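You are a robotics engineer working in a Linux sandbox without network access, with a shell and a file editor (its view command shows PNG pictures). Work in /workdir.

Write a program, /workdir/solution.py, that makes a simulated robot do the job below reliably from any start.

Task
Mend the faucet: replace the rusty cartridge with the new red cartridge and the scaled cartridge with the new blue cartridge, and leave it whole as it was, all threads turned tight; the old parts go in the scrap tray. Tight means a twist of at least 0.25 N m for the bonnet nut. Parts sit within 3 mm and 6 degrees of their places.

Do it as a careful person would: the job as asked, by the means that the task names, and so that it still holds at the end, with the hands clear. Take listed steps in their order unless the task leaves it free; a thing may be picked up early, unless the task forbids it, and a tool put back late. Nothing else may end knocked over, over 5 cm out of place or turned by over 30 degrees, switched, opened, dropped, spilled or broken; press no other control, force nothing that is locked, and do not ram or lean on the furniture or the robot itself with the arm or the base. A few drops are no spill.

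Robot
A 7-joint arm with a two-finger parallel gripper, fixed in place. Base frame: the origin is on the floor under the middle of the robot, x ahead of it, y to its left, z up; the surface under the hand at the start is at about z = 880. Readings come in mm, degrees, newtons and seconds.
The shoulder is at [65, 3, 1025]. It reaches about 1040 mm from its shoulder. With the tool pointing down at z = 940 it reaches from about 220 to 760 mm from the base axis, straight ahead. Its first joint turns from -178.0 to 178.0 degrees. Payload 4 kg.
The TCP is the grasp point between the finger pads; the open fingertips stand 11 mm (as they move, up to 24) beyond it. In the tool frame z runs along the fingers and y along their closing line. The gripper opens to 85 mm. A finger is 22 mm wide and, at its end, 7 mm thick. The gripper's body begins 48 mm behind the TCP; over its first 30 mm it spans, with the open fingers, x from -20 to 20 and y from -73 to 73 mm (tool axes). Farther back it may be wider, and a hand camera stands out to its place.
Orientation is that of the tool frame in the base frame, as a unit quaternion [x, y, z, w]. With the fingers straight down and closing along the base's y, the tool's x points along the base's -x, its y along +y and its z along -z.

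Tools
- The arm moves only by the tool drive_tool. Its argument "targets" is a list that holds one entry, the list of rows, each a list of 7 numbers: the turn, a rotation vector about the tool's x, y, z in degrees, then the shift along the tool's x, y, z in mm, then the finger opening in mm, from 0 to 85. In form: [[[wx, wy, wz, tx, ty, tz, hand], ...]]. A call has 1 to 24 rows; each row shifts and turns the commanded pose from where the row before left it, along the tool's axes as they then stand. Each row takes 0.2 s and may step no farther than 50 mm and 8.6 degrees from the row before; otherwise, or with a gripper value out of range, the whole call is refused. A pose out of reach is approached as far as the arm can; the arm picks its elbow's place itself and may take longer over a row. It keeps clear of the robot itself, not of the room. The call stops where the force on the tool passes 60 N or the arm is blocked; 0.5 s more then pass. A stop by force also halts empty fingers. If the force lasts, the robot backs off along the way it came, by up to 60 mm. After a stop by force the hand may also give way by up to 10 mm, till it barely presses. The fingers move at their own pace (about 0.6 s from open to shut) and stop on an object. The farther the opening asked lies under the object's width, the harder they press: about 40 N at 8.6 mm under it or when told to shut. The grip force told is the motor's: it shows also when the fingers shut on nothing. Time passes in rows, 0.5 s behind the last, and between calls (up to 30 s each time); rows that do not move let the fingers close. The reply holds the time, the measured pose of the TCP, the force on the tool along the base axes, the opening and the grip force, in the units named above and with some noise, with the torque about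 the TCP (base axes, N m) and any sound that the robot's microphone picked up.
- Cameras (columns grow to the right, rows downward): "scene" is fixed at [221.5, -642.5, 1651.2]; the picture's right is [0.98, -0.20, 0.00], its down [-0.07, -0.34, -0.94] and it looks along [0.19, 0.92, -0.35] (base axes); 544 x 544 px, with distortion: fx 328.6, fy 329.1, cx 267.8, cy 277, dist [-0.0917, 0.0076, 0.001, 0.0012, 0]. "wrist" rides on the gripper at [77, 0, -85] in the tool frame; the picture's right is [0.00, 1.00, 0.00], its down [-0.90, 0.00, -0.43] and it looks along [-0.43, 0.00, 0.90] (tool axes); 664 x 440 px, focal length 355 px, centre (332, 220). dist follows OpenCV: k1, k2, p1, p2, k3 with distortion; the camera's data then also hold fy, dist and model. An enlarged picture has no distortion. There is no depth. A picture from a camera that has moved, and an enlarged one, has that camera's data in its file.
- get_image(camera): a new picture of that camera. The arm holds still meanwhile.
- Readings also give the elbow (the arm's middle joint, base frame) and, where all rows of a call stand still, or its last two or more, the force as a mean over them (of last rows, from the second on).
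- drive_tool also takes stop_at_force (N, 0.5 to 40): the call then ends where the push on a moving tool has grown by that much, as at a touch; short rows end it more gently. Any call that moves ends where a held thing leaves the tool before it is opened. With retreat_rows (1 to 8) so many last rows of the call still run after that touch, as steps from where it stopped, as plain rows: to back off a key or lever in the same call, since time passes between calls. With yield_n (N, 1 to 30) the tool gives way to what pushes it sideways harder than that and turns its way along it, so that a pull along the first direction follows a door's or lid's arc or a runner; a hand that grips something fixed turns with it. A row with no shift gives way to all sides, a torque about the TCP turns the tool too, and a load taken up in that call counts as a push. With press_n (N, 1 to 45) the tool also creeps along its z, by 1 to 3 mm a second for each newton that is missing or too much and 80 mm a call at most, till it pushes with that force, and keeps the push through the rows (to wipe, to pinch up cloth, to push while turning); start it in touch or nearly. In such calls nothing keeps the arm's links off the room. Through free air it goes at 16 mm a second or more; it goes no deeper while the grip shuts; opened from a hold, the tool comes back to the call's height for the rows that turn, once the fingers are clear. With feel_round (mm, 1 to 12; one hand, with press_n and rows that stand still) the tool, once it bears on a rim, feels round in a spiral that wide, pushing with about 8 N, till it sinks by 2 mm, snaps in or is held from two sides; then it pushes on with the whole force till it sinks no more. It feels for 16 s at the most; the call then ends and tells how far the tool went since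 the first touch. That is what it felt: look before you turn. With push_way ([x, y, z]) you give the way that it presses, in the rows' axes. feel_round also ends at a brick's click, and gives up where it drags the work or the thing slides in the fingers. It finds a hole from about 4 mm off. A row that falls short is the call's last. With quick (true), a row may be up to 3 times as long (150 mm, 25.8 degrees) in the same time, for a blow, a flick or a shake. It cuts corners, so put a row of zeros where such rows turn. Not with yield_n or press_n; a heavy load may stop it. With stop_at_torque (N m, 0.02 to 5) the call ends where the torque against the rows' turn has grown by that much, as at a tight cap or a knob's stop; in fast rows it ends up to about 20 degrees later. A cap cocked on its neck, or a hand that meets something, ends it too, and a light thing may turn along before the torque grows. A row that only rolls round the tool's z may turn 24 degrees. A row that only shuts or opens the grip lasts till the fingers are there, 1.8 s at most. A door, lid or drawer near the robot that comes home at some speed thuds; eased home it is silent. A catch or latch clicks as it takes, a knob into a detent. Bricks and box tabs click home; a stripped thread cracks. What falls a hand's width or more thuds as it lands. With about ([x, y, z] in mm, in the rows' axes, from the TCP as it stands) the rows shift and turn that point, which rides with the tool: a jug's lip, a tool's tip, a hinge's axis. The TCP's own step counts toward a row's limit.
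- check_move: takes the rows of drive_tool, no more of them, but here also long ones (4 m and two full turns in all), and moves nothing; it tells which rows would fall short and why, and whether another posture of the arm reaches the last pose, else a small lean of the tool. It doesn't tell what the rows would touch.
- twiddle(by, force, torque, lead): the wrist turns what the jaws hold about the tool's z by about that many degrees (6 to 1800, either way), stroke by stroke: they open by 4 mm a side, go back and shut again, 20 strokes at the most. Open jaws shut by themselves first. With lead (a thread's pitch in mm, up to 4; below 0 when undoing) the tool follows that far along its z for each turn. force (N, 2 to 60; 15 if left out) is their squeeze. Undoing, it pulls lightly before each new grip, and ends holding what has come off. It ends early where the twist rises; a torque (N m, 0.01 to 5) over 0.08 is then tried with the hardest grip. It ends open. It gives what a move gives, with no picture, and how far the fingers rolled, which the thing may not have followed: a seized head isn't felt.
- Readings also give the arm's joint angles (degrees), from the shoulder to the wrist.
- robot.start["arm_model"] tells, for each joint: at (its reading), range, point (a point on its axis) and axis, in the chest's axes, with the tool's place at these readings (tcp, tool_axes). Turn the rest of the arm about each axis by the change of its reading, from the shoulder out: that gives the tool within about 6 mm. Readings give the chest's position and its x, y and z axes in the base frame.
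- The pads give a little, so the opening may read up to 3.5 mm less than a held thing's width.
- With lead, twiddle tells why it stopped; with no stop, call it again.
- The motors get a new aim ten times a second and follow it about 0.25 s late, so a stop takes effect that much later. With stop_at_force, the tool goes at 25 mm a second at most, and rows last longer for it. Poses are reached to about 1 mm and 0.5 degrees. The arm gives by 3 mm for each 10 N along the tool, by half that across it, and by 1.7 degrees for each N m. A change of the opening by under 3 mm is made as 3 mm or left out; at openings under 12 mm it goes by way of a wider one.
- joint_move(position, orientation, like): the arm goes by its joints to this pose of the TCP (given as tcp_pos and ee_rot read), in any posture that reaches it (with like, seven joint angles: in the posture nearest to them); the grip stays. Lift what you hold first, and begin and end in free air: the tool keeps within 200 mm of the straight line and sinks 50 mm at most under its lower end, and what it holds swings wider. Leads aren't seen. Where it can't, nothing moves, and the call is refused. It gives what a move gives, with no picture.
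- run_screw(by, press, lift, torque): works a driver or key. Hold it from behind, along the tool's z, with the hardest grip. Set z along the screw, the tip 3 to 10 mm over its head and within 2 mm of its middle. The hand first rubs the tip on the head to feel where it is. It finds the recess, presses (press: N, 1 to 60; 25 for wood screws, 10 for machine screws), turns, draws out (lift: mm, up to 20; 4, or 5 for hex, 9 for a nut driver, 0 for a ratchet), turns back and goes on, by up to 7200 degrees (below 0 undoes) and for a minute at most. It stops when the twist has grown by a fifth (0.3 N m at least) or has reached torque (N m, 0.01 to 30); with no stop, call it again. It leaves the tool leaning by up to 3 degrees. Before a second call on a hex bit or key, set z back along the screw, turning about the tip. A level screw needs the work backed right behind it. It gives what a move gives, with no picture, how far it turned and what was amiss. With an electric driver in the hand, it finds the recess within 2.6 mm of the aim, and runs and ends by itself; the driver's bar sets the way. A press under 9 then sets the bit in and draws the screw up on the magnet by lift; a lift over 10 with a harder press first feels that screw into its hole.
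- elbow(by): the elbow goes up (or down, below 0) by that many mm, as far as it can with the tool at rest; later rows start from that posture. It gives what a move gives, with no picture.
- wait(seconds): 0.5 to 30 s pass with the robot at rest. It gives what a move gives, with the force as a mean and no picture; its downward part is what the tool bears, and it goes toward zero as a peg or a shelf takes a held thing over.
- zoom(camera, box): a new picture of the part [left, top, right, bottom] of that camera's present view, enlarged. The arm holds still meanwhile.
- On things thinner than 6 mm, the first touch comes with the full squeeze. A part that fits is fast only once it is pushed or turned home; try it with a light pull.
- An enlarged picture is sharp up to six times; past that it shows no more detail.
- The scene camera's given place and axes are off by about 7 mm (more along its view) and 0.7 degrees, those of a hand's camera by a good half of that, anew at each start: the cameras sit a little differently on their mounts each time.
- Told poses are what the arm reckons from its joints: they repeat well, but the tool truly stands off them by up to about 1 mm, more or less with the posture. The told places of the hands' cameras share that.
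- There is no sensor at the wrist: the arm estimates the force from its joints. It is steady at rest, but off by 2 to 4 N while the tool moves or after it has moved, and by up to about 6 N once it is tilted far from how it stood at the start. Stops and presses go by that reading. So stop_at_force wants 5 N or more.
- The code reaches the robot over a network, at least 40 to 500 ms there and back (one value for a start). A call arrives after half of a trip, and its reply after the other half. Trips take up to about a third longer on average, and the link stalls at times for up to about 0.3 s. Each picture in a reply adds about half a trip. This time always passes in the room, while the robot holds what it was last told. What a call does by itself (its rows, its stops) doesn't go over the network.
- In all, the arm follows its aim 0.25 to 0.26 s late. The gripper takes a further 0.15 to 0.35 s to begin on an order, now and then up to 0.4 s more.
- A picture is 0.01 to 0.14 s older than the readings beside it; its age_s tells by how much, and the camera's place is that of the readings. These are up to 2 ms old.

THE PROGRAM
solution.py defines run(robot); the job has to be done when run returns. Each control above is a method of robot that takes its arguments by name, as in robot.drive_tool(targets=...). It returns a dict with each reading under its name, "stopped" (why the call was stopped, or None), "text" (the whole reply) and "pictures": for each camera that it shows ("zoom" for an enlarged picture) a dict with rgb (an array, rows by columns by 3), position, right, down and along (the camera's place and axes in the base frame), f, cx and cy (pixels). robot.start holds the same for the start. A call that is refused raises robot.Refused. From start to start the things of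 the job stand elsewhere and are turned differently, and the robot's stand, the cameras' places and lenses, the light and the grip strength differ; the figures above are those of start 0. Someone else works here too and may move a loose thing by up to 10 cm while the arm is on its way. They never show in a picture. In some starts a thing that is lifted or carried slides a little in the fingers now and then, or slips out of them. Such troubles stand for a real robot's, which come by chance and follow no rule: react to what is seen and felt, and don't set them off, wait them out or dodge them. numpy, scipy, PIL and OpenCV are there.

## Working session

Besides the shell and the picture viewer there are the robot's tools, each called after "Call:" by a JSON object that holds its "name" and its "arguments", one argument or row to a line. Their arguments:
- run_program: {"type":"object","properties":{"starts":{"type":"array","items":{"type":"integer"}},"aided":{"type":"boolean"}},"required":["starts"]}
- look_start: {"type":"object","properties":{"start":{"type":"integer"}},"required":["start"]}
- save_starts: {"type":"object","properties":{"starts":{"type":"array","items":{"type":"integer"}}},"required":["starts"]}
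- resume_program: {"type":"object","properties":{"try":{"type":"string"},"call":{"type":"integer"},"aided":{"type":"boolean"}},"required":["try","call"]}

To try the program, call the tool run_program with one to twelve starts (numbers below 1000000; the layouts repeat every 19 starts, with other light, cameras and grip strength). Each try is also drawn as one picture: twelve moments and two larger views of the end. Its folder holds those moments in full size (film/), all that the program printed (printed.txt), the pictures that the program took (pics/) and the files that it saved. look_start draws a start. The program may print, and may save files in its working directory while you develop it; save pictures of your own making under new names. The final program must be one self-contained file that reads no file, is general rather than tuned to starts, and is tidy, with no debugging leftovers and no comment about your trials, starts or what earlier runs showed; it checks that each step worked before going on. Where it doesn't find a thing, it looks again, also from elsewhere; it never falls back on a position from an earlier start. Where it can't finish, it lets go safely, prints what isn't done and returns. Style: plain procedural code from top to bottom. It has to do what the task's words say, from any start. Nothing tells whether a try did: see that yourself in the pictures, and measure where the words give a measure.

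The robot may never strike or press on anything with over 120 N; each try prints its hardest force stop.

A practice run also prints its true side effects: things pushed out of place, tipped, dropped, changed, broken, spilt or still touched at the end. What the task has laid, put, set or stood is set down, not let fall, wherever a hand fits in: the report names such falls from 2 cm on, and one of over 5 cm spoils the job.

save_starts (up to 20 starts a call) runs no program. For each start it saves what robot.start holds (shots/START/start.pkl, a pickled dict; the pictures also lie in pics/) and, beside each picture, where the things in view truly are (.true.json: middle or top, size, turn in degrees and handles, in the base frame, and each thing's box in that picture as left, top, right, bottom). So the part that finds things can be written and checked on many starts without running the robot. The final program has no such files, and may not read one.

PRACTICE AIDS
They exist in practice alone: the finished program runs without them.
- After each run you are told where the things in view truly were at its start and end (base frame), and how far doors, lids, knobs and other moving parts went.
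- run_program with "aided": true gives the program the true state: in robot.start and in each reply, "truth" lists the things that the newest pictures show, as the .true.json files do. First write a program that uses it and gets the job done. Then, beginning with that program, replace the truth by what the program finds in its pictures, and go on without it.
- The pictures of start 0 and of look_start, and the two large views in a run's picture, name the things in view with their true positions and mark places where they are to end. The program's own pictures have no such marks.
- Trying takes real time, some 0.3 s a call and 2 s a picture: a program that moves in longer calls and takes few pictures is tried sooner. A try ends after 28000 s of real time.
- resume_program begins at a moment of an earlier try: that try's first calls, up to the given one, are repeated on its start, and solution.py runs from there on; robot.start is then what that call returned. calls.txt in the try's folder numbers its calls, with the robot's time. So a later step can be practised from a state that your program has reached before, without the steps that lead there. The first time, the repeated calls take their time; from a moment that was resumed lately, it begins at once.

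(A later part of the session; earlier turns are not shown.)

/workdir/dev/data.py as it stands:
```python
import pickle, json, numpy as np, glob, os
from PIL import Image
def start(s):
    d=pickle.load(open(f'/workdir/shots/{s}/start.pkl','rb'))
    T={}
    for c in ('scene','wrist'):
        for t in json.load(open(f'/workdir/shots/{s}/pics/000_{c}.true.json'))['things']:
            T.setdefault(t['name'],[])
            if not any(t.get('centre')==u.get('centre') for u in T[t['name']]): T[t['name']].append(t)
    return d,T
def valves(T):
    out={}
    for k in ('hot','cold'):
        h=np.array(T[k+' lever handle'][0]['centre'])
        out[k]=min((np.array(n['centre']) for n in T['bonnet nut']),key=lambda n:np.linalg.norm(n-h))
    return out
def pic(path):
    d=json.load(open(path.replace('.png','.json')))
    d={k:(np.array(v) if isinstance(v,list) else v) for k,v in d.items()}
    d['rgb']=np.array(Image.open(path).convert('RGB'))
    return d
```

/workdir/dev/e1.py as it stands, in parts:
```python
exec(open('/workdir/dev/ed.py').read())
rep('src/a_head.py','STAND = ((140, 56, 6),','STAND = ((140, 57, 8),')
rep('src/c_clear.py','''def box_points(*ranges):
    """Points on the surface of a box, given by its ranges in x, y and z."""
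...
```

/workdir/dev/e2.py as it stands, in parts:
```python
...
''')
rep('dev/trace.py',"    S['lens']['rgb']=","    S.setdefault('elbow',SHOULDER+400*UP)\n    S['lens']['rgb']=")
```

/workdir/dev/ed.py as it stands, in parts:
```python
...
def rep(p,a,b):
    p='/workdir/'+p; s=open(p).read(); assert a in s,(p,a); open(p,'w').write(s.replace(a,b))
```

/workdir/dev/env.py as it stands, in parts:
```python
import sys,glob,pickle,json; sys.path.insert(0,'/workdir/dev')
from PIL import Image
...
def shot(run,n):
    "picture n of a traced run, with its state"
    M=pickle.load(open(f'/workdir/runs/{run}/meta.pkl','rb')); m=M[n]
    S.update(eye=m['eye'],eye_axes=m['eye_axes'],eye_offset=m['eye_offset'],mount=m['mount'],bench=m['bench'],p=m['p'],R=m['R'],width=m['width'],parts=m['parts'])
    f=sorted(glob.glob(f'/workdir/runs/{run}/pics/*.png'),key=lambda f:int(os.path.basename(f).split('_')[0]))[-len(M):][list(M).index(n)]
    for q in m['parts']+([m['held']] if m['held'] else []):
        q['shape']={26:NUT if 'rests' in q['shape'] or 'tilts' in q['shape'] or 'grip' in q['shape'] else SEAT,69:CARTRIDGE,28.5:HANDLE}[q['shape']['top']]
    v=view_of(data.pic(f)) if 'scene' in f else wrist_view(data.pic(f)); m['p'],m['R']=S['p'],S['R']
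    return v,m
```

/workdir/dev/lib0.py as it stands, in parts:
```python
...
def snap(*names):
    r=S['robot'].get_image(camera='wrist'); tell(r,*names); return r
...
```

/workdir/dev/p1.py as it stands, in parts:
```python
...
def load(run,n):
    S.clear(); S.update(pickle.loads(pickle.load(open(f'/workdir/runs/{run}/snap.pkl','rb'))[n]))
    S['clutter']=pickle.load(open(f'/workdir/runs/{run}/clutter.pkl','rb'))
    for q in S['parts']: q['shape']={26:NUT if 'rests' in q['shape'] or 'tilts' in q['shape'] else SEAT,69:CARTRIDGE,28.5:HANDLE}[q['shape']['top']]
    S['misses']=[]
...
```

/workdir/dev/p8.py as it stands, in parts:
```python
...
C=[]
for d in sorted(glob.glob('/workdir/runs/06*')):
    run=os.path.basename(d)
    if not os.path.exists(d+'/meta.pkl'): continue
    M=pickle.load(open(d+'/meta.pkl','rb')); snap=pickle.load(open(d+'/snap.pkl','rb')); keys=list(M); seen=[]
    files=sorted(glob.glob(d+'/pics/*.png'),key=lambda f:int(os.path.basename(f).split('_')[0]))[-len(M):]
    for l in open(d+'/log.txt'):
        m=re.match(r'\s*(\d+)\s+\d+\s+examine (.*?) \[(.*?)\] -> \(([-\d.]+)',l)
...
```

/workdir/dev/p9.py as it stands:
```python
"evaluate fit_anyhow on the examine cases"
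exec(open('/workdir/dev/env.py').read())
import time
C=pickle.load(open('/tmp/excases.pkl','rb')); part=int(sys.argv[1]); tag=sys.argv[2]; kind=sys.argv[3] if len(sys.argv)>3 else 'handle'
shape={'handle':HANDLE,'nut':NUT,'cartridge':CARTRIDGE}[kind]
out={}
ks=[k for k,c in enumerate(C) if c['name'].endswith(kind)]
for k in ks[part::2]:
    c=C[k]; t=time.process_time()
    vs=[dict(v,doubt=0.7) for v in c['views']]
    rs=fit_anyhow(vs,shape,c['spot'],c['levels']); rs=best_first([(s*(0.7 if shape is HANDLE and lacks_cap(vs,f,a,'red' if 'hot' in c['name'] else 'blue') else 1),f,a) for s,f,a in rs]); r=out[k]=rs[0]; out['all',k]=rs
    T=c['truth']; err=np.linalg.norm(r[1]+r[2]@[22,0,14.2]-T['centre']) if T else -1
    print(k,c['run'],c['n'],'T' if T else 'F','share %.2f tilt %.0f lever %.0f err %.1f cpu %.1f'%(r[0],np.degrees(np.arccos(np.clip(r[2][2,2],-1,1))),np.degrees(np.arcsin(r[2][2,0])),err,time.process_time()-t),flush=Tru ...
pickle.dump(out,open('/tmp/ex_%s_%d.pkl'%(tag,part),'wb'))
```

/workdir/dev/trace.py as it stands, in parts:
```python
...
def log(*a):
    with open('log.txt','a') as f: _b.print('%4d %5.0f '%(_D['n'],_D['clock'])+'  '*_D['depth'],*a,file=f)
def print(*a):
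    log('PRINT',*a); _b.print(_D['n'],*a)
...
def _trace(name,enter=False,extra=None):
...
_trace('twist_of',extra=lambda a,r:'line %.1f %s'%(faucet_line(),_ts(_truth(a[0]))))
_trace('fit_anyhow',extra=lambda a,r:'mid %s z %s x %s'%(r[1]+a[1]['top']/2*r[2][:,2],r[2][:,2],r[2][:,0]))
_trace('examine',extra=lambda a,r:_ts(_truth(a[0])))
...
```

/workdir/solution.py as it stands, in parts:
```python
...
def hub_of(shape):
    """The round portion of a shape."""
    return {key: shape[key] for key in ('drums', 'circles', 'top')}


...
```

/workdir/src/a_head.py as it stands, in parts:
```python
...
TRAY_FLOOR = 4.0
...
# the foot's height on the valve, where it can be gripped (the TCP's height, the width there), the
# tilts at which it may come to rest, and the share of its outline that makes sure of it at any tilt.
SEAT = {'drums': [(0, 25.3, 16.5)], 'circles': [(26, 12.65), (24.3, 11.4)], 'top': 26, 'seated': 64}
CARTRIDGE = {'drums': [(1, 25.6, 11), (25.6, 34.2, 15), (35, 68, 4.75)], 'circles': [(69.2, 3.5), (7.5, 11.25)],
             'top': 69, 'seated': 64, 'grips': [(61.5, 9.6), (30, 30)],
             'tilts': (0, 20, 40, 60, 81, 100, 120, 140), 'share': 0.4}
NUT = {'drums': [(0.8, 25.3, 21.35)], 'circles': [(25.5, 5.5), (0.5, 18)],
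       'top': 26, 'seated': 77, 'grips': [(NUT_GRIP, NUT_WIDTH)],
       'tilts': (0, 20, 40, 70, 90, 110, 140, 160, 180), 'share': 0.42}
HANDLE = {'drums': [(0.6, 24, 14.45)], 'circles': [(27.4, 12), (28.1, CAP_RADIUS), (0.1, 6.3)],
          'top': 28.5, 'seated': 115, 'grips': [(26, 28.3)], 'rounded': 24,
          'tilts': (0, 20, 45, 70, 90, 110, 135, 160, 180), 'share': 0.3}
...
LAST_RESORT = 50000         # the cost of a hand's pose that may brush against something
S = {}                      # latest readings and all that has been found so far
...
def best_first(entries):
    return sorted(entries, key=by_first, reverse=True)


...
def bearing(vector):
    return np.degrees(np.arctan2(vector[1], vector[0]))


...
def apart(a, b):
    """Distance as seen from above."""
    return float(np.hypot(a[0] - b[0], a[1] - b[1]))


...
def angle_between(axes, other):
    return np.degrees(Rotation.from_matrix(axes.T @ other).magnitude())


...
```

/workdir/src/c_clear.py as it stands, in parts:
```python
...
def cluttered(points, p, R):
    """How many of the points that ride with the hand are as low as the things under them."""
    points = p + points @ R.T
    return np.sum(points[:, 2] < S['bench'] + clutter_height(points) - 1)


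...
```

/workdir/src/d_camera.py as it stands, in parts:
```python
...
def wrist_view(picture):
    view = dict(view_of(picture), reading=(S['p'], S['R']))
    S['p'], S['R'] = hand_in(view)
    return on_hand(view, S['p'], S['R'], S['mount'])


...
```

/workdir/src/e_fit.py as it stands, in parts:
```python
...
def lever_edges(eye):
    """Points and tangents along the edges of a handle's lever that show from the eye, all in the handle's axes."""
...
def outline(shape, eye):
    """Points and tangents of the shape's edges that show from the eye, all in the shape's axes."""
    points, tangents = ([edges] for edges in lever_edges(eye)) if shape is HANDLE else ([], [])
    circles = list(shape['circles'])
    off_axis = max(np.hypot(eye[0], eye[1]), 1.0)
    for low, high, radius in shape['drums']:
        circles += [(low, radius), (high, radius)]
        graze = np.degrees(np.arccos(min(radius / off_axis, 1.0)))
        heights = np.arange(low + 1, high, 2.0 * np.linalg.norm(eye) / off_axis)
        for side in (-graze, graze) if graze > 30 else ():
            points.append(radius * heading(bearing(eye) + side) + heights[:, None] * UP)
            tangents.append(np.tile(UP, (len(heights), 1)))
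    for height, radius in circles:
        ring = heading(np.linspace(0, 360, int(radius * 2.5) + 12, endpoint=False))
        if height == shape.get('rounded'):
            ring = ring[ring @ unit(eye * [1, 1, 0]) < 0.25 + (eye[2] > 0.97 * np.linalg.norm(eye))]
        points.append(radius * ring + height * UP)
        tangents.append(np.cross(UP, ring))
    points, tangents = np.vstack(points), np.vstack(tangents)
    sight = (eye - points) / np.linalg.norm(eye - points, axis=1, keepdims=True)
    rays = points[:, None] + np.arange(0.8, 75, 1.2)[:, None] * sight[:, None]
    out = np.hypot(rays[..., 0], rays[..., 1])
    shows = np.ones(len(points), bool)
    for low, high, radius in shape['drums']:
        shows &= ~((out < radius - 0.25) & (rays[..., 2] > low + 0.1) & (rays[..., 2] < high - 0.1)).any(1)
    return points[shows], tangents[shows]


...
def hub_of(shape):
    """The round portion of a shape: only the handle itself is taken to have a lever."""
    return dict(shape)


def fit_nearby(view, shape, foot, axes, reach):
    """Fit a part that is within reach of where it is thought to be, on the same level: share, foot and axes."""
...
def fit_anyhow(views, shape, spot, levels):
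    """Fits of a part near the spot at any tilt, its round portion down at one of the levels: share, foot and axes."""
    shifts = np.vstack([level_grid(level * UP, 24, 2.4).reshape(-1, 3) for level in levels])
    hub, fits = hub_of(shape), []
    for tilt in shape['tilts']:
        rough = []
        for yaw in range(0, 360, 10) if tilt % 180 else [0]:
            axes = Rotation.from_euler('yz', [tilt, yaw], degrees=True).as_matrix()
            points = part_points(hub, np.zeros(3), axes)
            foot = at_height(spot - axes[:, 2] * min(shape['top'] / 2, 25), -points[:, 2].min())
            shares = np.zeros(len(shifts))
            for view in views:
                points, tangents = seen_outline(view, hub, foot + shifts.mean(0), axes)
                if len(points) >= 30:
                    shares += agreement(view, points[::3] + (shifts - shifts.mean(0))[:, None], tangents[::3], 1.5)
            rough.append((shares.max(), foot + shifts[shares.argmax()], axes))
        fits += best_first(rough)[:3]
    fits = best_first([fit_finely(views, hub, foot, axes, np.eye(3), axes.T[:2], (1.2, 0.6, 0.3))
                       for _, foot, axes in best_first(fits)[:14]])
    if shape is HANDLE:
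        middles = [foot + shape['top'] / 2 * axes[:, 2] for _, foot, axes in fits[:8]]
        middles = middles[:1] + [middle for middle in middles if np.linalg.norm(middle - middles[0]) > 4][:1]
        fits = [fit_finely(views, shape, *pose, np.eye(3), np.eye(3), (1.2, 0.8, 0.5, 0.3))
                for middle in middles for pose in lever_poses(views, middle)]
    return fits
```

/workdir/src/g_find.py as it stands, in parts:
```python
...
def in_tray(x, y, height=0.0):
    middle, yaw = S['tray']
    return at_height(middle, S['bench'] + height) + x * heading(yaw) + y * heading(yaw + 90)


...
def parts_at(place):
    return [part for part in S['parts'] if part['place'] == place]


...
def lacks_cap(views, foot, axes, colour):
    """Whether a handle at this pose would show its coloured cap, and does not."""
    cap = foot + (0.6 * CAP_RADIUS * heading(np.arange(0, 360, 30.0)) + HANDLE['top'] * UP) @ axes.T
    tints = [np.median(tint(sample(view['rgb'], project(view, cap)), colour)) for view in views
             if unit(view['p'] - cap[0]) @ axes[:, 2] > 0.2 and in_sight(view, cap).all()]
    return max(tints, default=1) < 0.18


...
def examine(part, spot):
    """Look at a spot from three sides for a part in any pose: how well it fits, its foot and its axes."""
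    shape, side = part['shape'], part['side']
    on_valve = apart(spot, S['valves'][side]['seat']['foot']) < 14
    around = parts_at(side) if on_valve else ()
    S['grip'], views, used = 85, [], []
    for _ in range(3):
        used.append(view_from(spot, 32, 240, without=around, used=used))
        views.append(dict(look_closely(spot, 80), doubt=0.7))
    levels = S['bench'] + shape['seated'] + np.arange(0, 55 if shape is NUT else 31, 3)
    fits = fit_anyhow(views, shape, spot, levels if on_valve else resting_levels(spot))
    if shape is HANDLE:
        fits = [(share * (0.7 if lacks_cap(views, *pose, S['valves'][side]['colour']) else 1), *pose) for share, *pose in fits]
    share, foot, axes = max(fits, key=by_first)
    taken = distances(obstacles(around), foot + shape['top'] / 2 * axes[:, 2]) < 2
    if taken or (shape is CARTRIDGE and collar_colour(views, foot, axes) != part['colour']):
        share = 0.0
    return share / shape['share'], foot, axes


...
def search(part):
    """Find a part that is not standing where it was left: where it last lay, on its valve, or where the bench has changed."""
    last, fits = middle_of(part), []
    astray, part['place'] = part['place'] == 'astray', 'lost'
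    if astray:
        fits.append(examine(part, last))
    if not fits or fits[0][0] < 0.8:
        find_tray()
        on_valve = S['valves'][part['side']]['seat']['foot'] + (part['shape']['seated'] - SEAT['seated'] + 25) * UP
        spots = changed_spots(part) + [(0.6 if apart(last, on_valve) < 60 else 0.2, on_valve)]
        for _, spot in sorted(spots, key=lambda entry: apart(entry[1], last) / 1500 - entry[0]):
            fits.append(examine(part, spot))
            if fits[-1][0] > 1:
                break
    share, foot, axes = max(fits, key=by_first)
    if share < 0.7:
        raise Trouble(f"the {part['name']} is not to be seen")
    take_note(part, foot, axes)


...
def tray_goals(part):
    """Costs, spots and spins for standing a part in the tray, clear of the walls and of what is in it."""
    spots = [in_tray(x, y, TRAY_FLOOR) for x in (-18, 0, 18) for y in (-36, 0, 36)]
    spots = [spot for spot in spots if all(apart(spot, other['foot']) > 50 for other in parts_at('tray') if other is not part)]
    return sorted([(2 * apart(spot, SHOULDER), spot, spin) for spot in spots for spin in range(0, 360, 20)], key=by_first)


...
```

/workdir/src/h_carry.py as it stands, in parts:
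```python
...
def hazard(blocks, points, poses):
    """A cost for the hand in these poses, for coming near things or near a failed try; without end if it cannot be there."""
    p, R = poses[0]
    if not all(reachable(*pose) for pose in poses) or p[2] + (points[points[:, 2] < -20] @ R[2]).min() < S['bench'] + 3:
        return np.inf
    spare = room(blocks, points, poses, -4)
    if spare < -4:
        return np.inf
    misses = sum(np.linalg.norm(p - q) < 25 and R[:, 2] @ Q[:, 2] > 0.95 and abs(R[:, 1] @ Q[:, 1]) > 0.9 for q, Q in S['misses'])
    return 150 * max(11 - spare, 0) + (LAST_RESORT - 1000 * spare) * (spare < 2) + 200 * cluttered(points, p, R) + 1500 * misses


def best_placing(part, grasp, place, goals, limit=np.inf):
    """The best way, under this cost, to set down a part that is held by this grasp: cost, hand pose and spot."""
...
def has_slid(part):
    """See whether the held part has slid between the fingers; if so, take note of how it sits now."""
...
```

```bash
cd /workdir; cat > dev/p10.py <<'EOF'
"main-line handle fits, by source directory"
import sys,glob,pickle,re,os; sys.path.insert(0,'/workdir/dev')
import data
exec(''.join(open(f).read() for f in sorted(glob.glob('/workdir/%s/[a-y]_*.py'%sys.argv[1]))))
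out={}
for d in sorted(glob.glob('/workdir/runs/05[5-7]*')+glob.glob('/workdir/runs/06*')):
    if not os.path.exists(d+'/meta.pkl'): continue
    M=pickle.load(open(d+'/meta.pkl','rb')); snap=pickle.load(open(d+'/snap.pkl','rb')); keys=list(M)
    files=sorted(glob.glob(d+'/pics/*.png'),key=lambda f:int(os.path.basename(f).split('_')[0]))[-len(M):]
    for l in open(d+'/log.txt'):
        m=re.match(r'\s*(\d+)\s+\d+\s+(sight|has_slid) (\w+ handle) ?(\d+)? ->',l)
        if not m or int(m[1]) not in M: continue
        n=int(m[1]); S.update(pickle.loads(snap[n-1]))
        for q in S['parts']: q['shape']={26:NUT if 'tilts' in q['shape'] else SEAT,69:CARTRIDGE,28.5:HANDLE}[q['shape']['top']]
        part=[q for q in S['parts'] if q['name']==m[3]][0]
        v=wrist_view(data.pic(files[keys.index(n)])); look_closely=lambda *a:v
        if m[2]=='sight': out[d,n,'sight']=fit_nearby(v,HANDLE,part['foot'],part['axes'],int(m[4]))
        else:
            rs=[]; ff=fit_finely
            def fit_finely(*a): rs.append(ff(*a)); return rs[-1]
            h=part['grasp']['hold']; r=has_slid(part); fit_finely=ff
            out[d,n,'slid']=(r,rs,S['p']+S['R']@h[0],S['R']@h[1])
pickle.dump(out,open('/tmp/ml_%s.pkl'%os.path.basename(sys.argv[1]),'wb'))
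EOF
export OMP_NUM_THREADS=1 OPENBLAS_NUM_THREADS=1; (python3 dev/p10.py src & python3 dev/p10.py old/src_061; wait); cat > /tmp/q4.py <<'EOF'
exec(open('/workdir/dev/env.py').read())
A=pickle.load(open('/tmp/ml_src_061.pkl','rb')); B=pickle.load(open('/tmp/ml_src.pkl','rb'))
r=np.array([(A[k][0],B[k][0],np.linalg.norm(A[k][1]-B[k][1]),angle_between(A[k][2],B[k][2])) for k in A if k[2]=='sight' and A[k][0]>0.3])
print(len(r)); print(np.percentile(r,[0,2,10,50,90,98,100],axis=0))
print([(k[0][-14:],k[1],round(A[k][0],2),round(B[k][0],2)) for k in A if k[2]=='sight' and min(A[k][0],B[k][0])<0.5])
for X in (A,B):
    r=np.array([(X[k][1][0][0],X[k][1][1][0],np.linalg.norm(X[k][1][0][1]-X[k][2]),angle_between(X[k][1][0][2],X[k][3])) for k in A if k[2]=='slid' and not A[k][0]])
    print(len(r)); print(np.percentile(r,[0,10,50,90,100],axis=0))
print([(k[0][-14:],k[1],A[k][0],B[k][0]) for k in A if k[2]=='slid' and (A[k][0] or B[k][0])])
EOF
python3 /tmp/q4.py
```

```text
190
[[0.57 0.57 0.   0.  ]
 [0.61 0.61 0.   0.  ]
 [0.66 0.66 0.   0.  ]
 [0.72 0.72 0.02 0.02]
 [0.79 0.79 0.04 0.16]
 [0.83 0.83 0.07 0.9 ]
 [0.85 0.86 0.11 2.23]]
[('/060_start1400', 616, np.float64(0.1), np.float64(0.1)), ('/060_start1400', 619, np.float64(0.14), np.float64(0.15)), ('ns/061_start10', 539, np.float64(0.12), np.float64(0.12)), ('ns/061_start10', 542, np.float64(0.12), np.float64(0.09))]
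48
[[0.46 0.46 0.21 0.22]
 [0.53 0.53 0.48 0.55]
 [0.63 0.63 1.02 1.04]
 [0.69 0.69 1.95 2.06]
 [0.73 0.73 5.5  2.72]]
48
[[0.46 0.46 0.27 0.22]
 [0.53 0.52 0.52 0.44]
 [0.63 0.63 1.01 1.03]
 [0.69 0.69 2.02 2.03]
 [0.72 0.72 5.5  2.72]]
[('/060_start1409', 584, np.True_, np.True_), ('/060_start1409', 590, np.True_, np.True_), ('ns/061_start10', 231, np.True_, np.False_), ('ns/061_start10', 741, np.True_, np.True_), ('uns/061_start7', 268, np.True_, np.True_)]
```

```bash
cd /workdir; export OMP_NUM_THREADS=1 OPENBLAS_NUM_THREADS=1
(timeout 570 python3 dev/p9.py 0 b > /tmp/b0.txt 2>&1 &  timeout 570 python3 dev/p9.py 1 b > /tmp/b1.txt 2>&1; wait); cat /tmp/b0.txt /tmp/b1.txt | sort -n | awk '{printf "%s%s:%s/%s/%s/%s  ",$1,$4,$6,$8,$10,$12} END{print ""}'
```

```text
5T:0.57/0/-0/0.6  12F:0.09/125/39/-1.0  13F:0.10/161/-15/-1.0  14F:0.11/97/81/-1.0  15F:0.24/116/60/-1.0  16F:0.17/164/13/-1.0  17F:0.11/91/-30/-1.0  18F:0.16/112/22/-1.0  22T:0.52/179/-1/1.0  23T:0.51/179/-1/0.6  24T:0.50/179/-1/1.6  25T:0.48/179/-1/1.4  26T:0.37/90/-10/0.8  27T:0.38/89/-9/0.7  28T:0.35/89/-11/0.6  29T:0.38/89/-11/0.8  30T:0.35/89/-10/1.2  31T:0.38/90/-10/1.2  32T:0.38/89/-10/0.8  33T:0.40/90/-10/1.5  34T:0.38/90/-10/1.3  35T:0.39/90/-10/0.9  36T:0.34/89/43/1.2  37T:0.36/89/-10/0.9  38T:0.35/89/-9/0.8  39T:0.35/89/-10/0.8  40T:0.53/1/-1/0.4  41T:0.47/179/-1/1.1  42T:0.43/179/-1/1.0  43T:0.45/179/-1/1.2  44T:0.32/89/-9/0.9  49T:0.35/89/-11/0.8  50T:0.35/89/-10/1.0  51T:0.49/179/-1/1.3  52T:0.50/179/-1/1.3  53F:0.09/144/23/-1.0  54F:0.09/113/-6/-1.0  55F:0.11/121/56/-1.0  56F:0.06/119/16/-1.0  75T:0.35/91/-10/1.1  76T:0.39/91/-10/0.6  77T:0.36/90/9/1.1  78T:0.37/89/-10/1.1  79T:0.48/179/-1/0.9  80T:0.37/90/-9/0.6  81T:0.35/89/-10/1.4  82T:0.42/90/-10/0.9  83T:0.53/1/-1/0.2  84T:0.40/90/-9/1.0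  85T:0.39/90/-10/1.2  86T:0.40/91/-11/1.1  102F:0.13/95/-62/-1.0  103T:0.29/85/72/1.3  104T:0.30/87/72/0.7  119F:0.15/145/27/-1.0  120T:0.48/180/-0/1.3  121T:0.43/180/-0/1.2  122T:0.36/90/-10/0.6  123T:0.54/0/0/0.8  124T:0.25/91/7/1.4  125F:0.17/161/9/-1.0  126F:0.13/164/-13/-1.0  127F:0.14/95/-29/-1.0  128F:0.15/99/5/-1.0  129F:0.12/139/-41/-1.0  130F:0.16/107/-59/-1.0  131F:0.12/115/10/-1.0  132T:0.32/88/4/0.4  
```

```bash
cd /workdir; cat >> /tmp/q4.py <<'EOF'
print()
import subprocess
for k in A:
    if k[2]=='sight' and A[k][0]>0.3 and angle_between(A[k][2],B[k][2])>0.5:
        l=[x for x in open(k[0]+'/log.txt') if x.split()[0]==str(k[1]) and ' sight ' in x][0]
        print(k[0][-14:],k[1],'%.2f %.2f %.1f %.1f'%(A[k][0],B[k][0],bearing(A[k][2][:,0]),bearing(B[k][2][:,0])),l[l.find('T['):].strip())
EOF
python3 /tmp/q4.py | tail -12; grep -B3 -A3 "^ 231 .*has_slid" runs/061_start10/log.txt | cut -c1-250; cat /tmp/unused.py; awk 'length>125 {print FILENAME": "FNR": "length}' src/*.py
```

```text
[('/060_start1409', 584, np.True_, np.True_), ('/060_start1409', 590, np.True_, np.True_), ('ns/061_start10', 231, np.True_, np.False_), ('ns/061_start10', 741, np.True_, np.True_), ('uns/061_start7', 268, np.True_, np.True_)]

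/056_start1308 322 0.70 0.73 -179.0 -178.5 T[307.0, 274.0, 1011.0] yaw-179.0 tilt0 z[997.0, 1025.0]
/057_start1200 583 0.73 0.72 -0.0 -1.1 T[603.0, 25.0, 1011.0] yaw-180.0 tilt0 z[997.0, 1025.0]
/057_start1200 614 0.71 0.71 -179.3 179.8 T[357.0, 25.0, 1009.0] yaw-180.0 tilt0 z[995.0, 1024.0]
/057_start1206 132 0.73 0.72 -90.4 -89.8 T[375.0, -553.0, 1009.0] yaw90.0 tilt0 z[995.0, 1024.0]
/057_start1308 587 0.64 0.68 -0.9 -1.7 T[551.0, 155.0, 894.0] yaw180.0 tilt0 z[880.0, 908.0]
/057_start1312 466 0.73 0.76 89.1 90.8 T[175.0, -307.0, 1009.0] yaw90.0 tilt0 z[995.0, 1024.0]
/060_start1400 714 0.71 0.72 -45.4 -46.1 T[586.0, -267.0, 1011.0] yaw134.0 tilt0 z[997.0, 1025.0]
/060_start1400 1140 0.70 0.73 133.7 135.4 T[411.0, -93.0, 1010.0] yaw135.0 tilt0 z[996.0, 1024.0]
ns/061_start10 571 0.84 0.83 176.7 177.4 T[295.0, -372.0, 894.0] yaw178.0 tilt0 z[880.0, 908.0]
ns/061_start10 676 0.76 0.74 -14.9 -17.2 T[350.0, -186.0, 894.0] yaw-16.0 tilt0 z[880.0, 908.0]
 230   417      travel [ 448.92 -374.82  919.55] ax94.9/44.2 -> None err 0.4 j [-29.  31.  -8. 112.  76.  44.  56.] drift -1 
 231   417        inhand 0.51 [-0.22  0.15  0.59] 5.6
 231   417        inhand 0.51 [-0.2   0.16  0.5 ] 5.7
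 231   417      has_slid cold handle -> True hold [14.41 21.98 22.4 ] pitch -46.1 | p [ 449.1  -375.7   919.39] ax94.7/44.4 T[450.0, -385.0, 908.0] yaw-166.0 tilt2 z[894.0, 923.0] 
 233   420      travel [ 448.38 -375.54  919.67] ax100.3/46.1 -> None err 1.0 j [-29.  29.  -6. 116.  85.  40.  52.] drift -0 
 236   424      feel_to [ 448.38 -375.54  900.67] ax100.3/46.1 -> True at [ 448.3 -376.   905.4] F [-0.6  1.3  6.5] 
 241   434    travel [ 459.43 -380.71  987.29] ax15.0/0.0 -> None err 0.7 j [-50.  36. -12.  67.   7.  77.  54.] drift -5 
import ast,re,collections
src=open('solution.py').read()
t=ast.parse(src)
defs=[]
for n in t.body:
    if isinstance(n,(ast.FunctionDef,ast.ClassDef)): defs.append(n.name)
    elif isinstance(n,ast.Assign):
        for x in n.targets:
            for y in ast.walk(x):
                if isinstance(y,ast.Name): defs.append(y.id)
    elif isinstance(n,(ast.Import,ast.ImportFrom)):
        for a in n.names: defs.append((a.asname or a.name).split('.')[0])
loads=collections.Counter(n.id for n in ast.walk(t) if isinstance(n,ast.Name) and isinstance(n.ctx,ast.Load))
print('unused', [d for d in defs if not loads[d]])
print('dups',[d for d,c in collections.Counter(defs).items() if c>1])
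import builtins
for f in t.body:
    if isinstance(f,ast.FunctionDef):
        st={n.id for n in ast.walk(f) if isinstance(n,ast.Name) and isinstance(n.ctx,ast.Store)}
        args={a.arg for g in ast.walk(f) if isinstance(g,(ast.FunctionDef,ast.Lambda)) for a in g.args.args+g.args.kwonlyargs+([g.args.vararg] if g.args.vararg else [])+([g.args.kwarg] if g.args.kwarg else [])}
        inner={g.name for g in ast.walk(f) if isinstance(g,ast.FunctionDef)}|{h.name for h in ast.walk(f) if isinstance(h,ast.ExceptHandler) and h.name}
        ld={n.id for n in ast.walk(f) if isinstance(n,ast.Name) and isinstance(n.ctx,ast.Load)}
        u=[x for x in (st|args) if x not in ld and x!='_']
        und=[x for x in ld if x not in st|args|inner and x not in defs and not hasattr(builtins,x)]
        if u or und: print(f.name,'unused',u,'undefined',und)
src/g_find.py: 285: 127
src/g_find.py: 306: 126
src/g_find.py: 427: 127
src/h_carry.py: 29: 130
src/h_carry.py: 30: 128
```

```bash
cd /workdir; cat > /tmp/e.py <<'EOF'
exec(open('/workdir/dev/ed.py').read())
rep('src/a_head.py',"'grips': [(26, 28.3)], 'rounded': 24,","'grips': [(26, 28.3)], 'rounded': 24, 'lever': True,")
rep('src/a_head.py',"""# tilts at which it may come to rest, and the share of its outline that makes sure of it at any tilt.
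""","""# tilts at which it may come to rest, and the share of its outline that makes sure of it at any tilt.
# A handle also has a lever, and a height at which its rim is rounded.
""")
rep('src/c_clear.py',"    if shape is HANDLE:\n","    if shape.get('lever'):\n")
rep('src/e_fit.py',"lever_edges(eye)) if shape is HANDLE else","lever_edges(eye)) if shape.get('lever') else")
rep('src/e_fit.py','''    """The round portion of a shape: only the handle itself is taken to have a lever."""
    return dict(shape)''','''    """The round portion of a shape."""
    return dict(shape, lever=False)''')
rep('src/h_carry.py',"""    misses = sum(np.linalg.norm(p - q) < 25 and R[:, 2] @ Q[:, 2] > 0.95 and abs(R[:, 1] @ Q[:, 1]) > 0.9 for q, Q in S['misses'])
    return 150 * max(11 - spare, 0) + (LAST_RESORT - 1000 * spare) * (spare < 2) + 200 * cluttered(points, p, R) + 1500 * misses
""","""    misses = sum(np.linalg.norm(p - q) < 25 and R[:, 2] @ Q[:, 2] > 0.95 and abs(R[:, 1] @ Q[:, 1]) > 0.9
                 for q, Q in S['misses'])
    tightness = 150 * max(11 - spare, 0) + (LAST_RESORT - 1000 * spare) * (spare < 2)
    return tightness + 200 * cluttered(points, p, R) + 1500 * misses
""")
rep('src/g_find.py',"""        fits = [(share * (0.7 if lacks_cap(views, *pose, S['valves'][side]['colour']) else 1), *pose) for share, *pose in fits]
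""","""        colour = S['valves'][side]['colour']
        fits = [(share * (0.7 if lacks_cap(views, *pose, colour) else 1), *pose) for share, *pose in fits]
""")
rep('src/g_find.py',"Find a part that is not standing where it was left: where it last lay, on its valve, or where the bench has changed.","Find a part that has got away: where it last lay, on its valve, or where the bench has changed.")
rep('src/g_find.py',"""    spots = [in_tray(x, y, TRAY_FLOOR) for x in (-18, 0, 18) for y in (-36, 0, 36)]
    spots = [spot for spot in spots if all(apart(spot, other['foot']) > 50 for other in parts_at('tray') if other is not part)]
""","""    others = [other['foot'] for other in parts_at('tray') if other is not part]
    spots = [in_tray(x, y, TRAY_FLOOR) for x in (-18, 0, 18) for y in (-36, 0, 36)]
    spots = [spot for spot in spots if all(apart(spot, other) > 50 for other in others)]
""")
rep('dev/trace.py',"_trace('fit_anyhow',extra=lambda a,r:'mid %s z %s x %s'%(r[1]+a[1]['top']/2*r[2][:,2],r[2][:,2],r[2][:,0]))","_trace('fit_anyhow',extra=lambda a,r:' | '.join('%.2f mid %s z %s x %s'%(q[0],q[1]+a[1]['top']/2*q[2][:,2],q[2][:,2],q[2][:,0]) for q in best_first(r)[:1]))")
EOF
python3 /tmp/e.py; ./build.sh; python3 /tmp/unused.py; awk 'length>125' solution.py; cp solution.py old/solution_final_062.py; cp -r src old/src_062
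```

```text
1941 solution.py
unused ['run']
dups []
```

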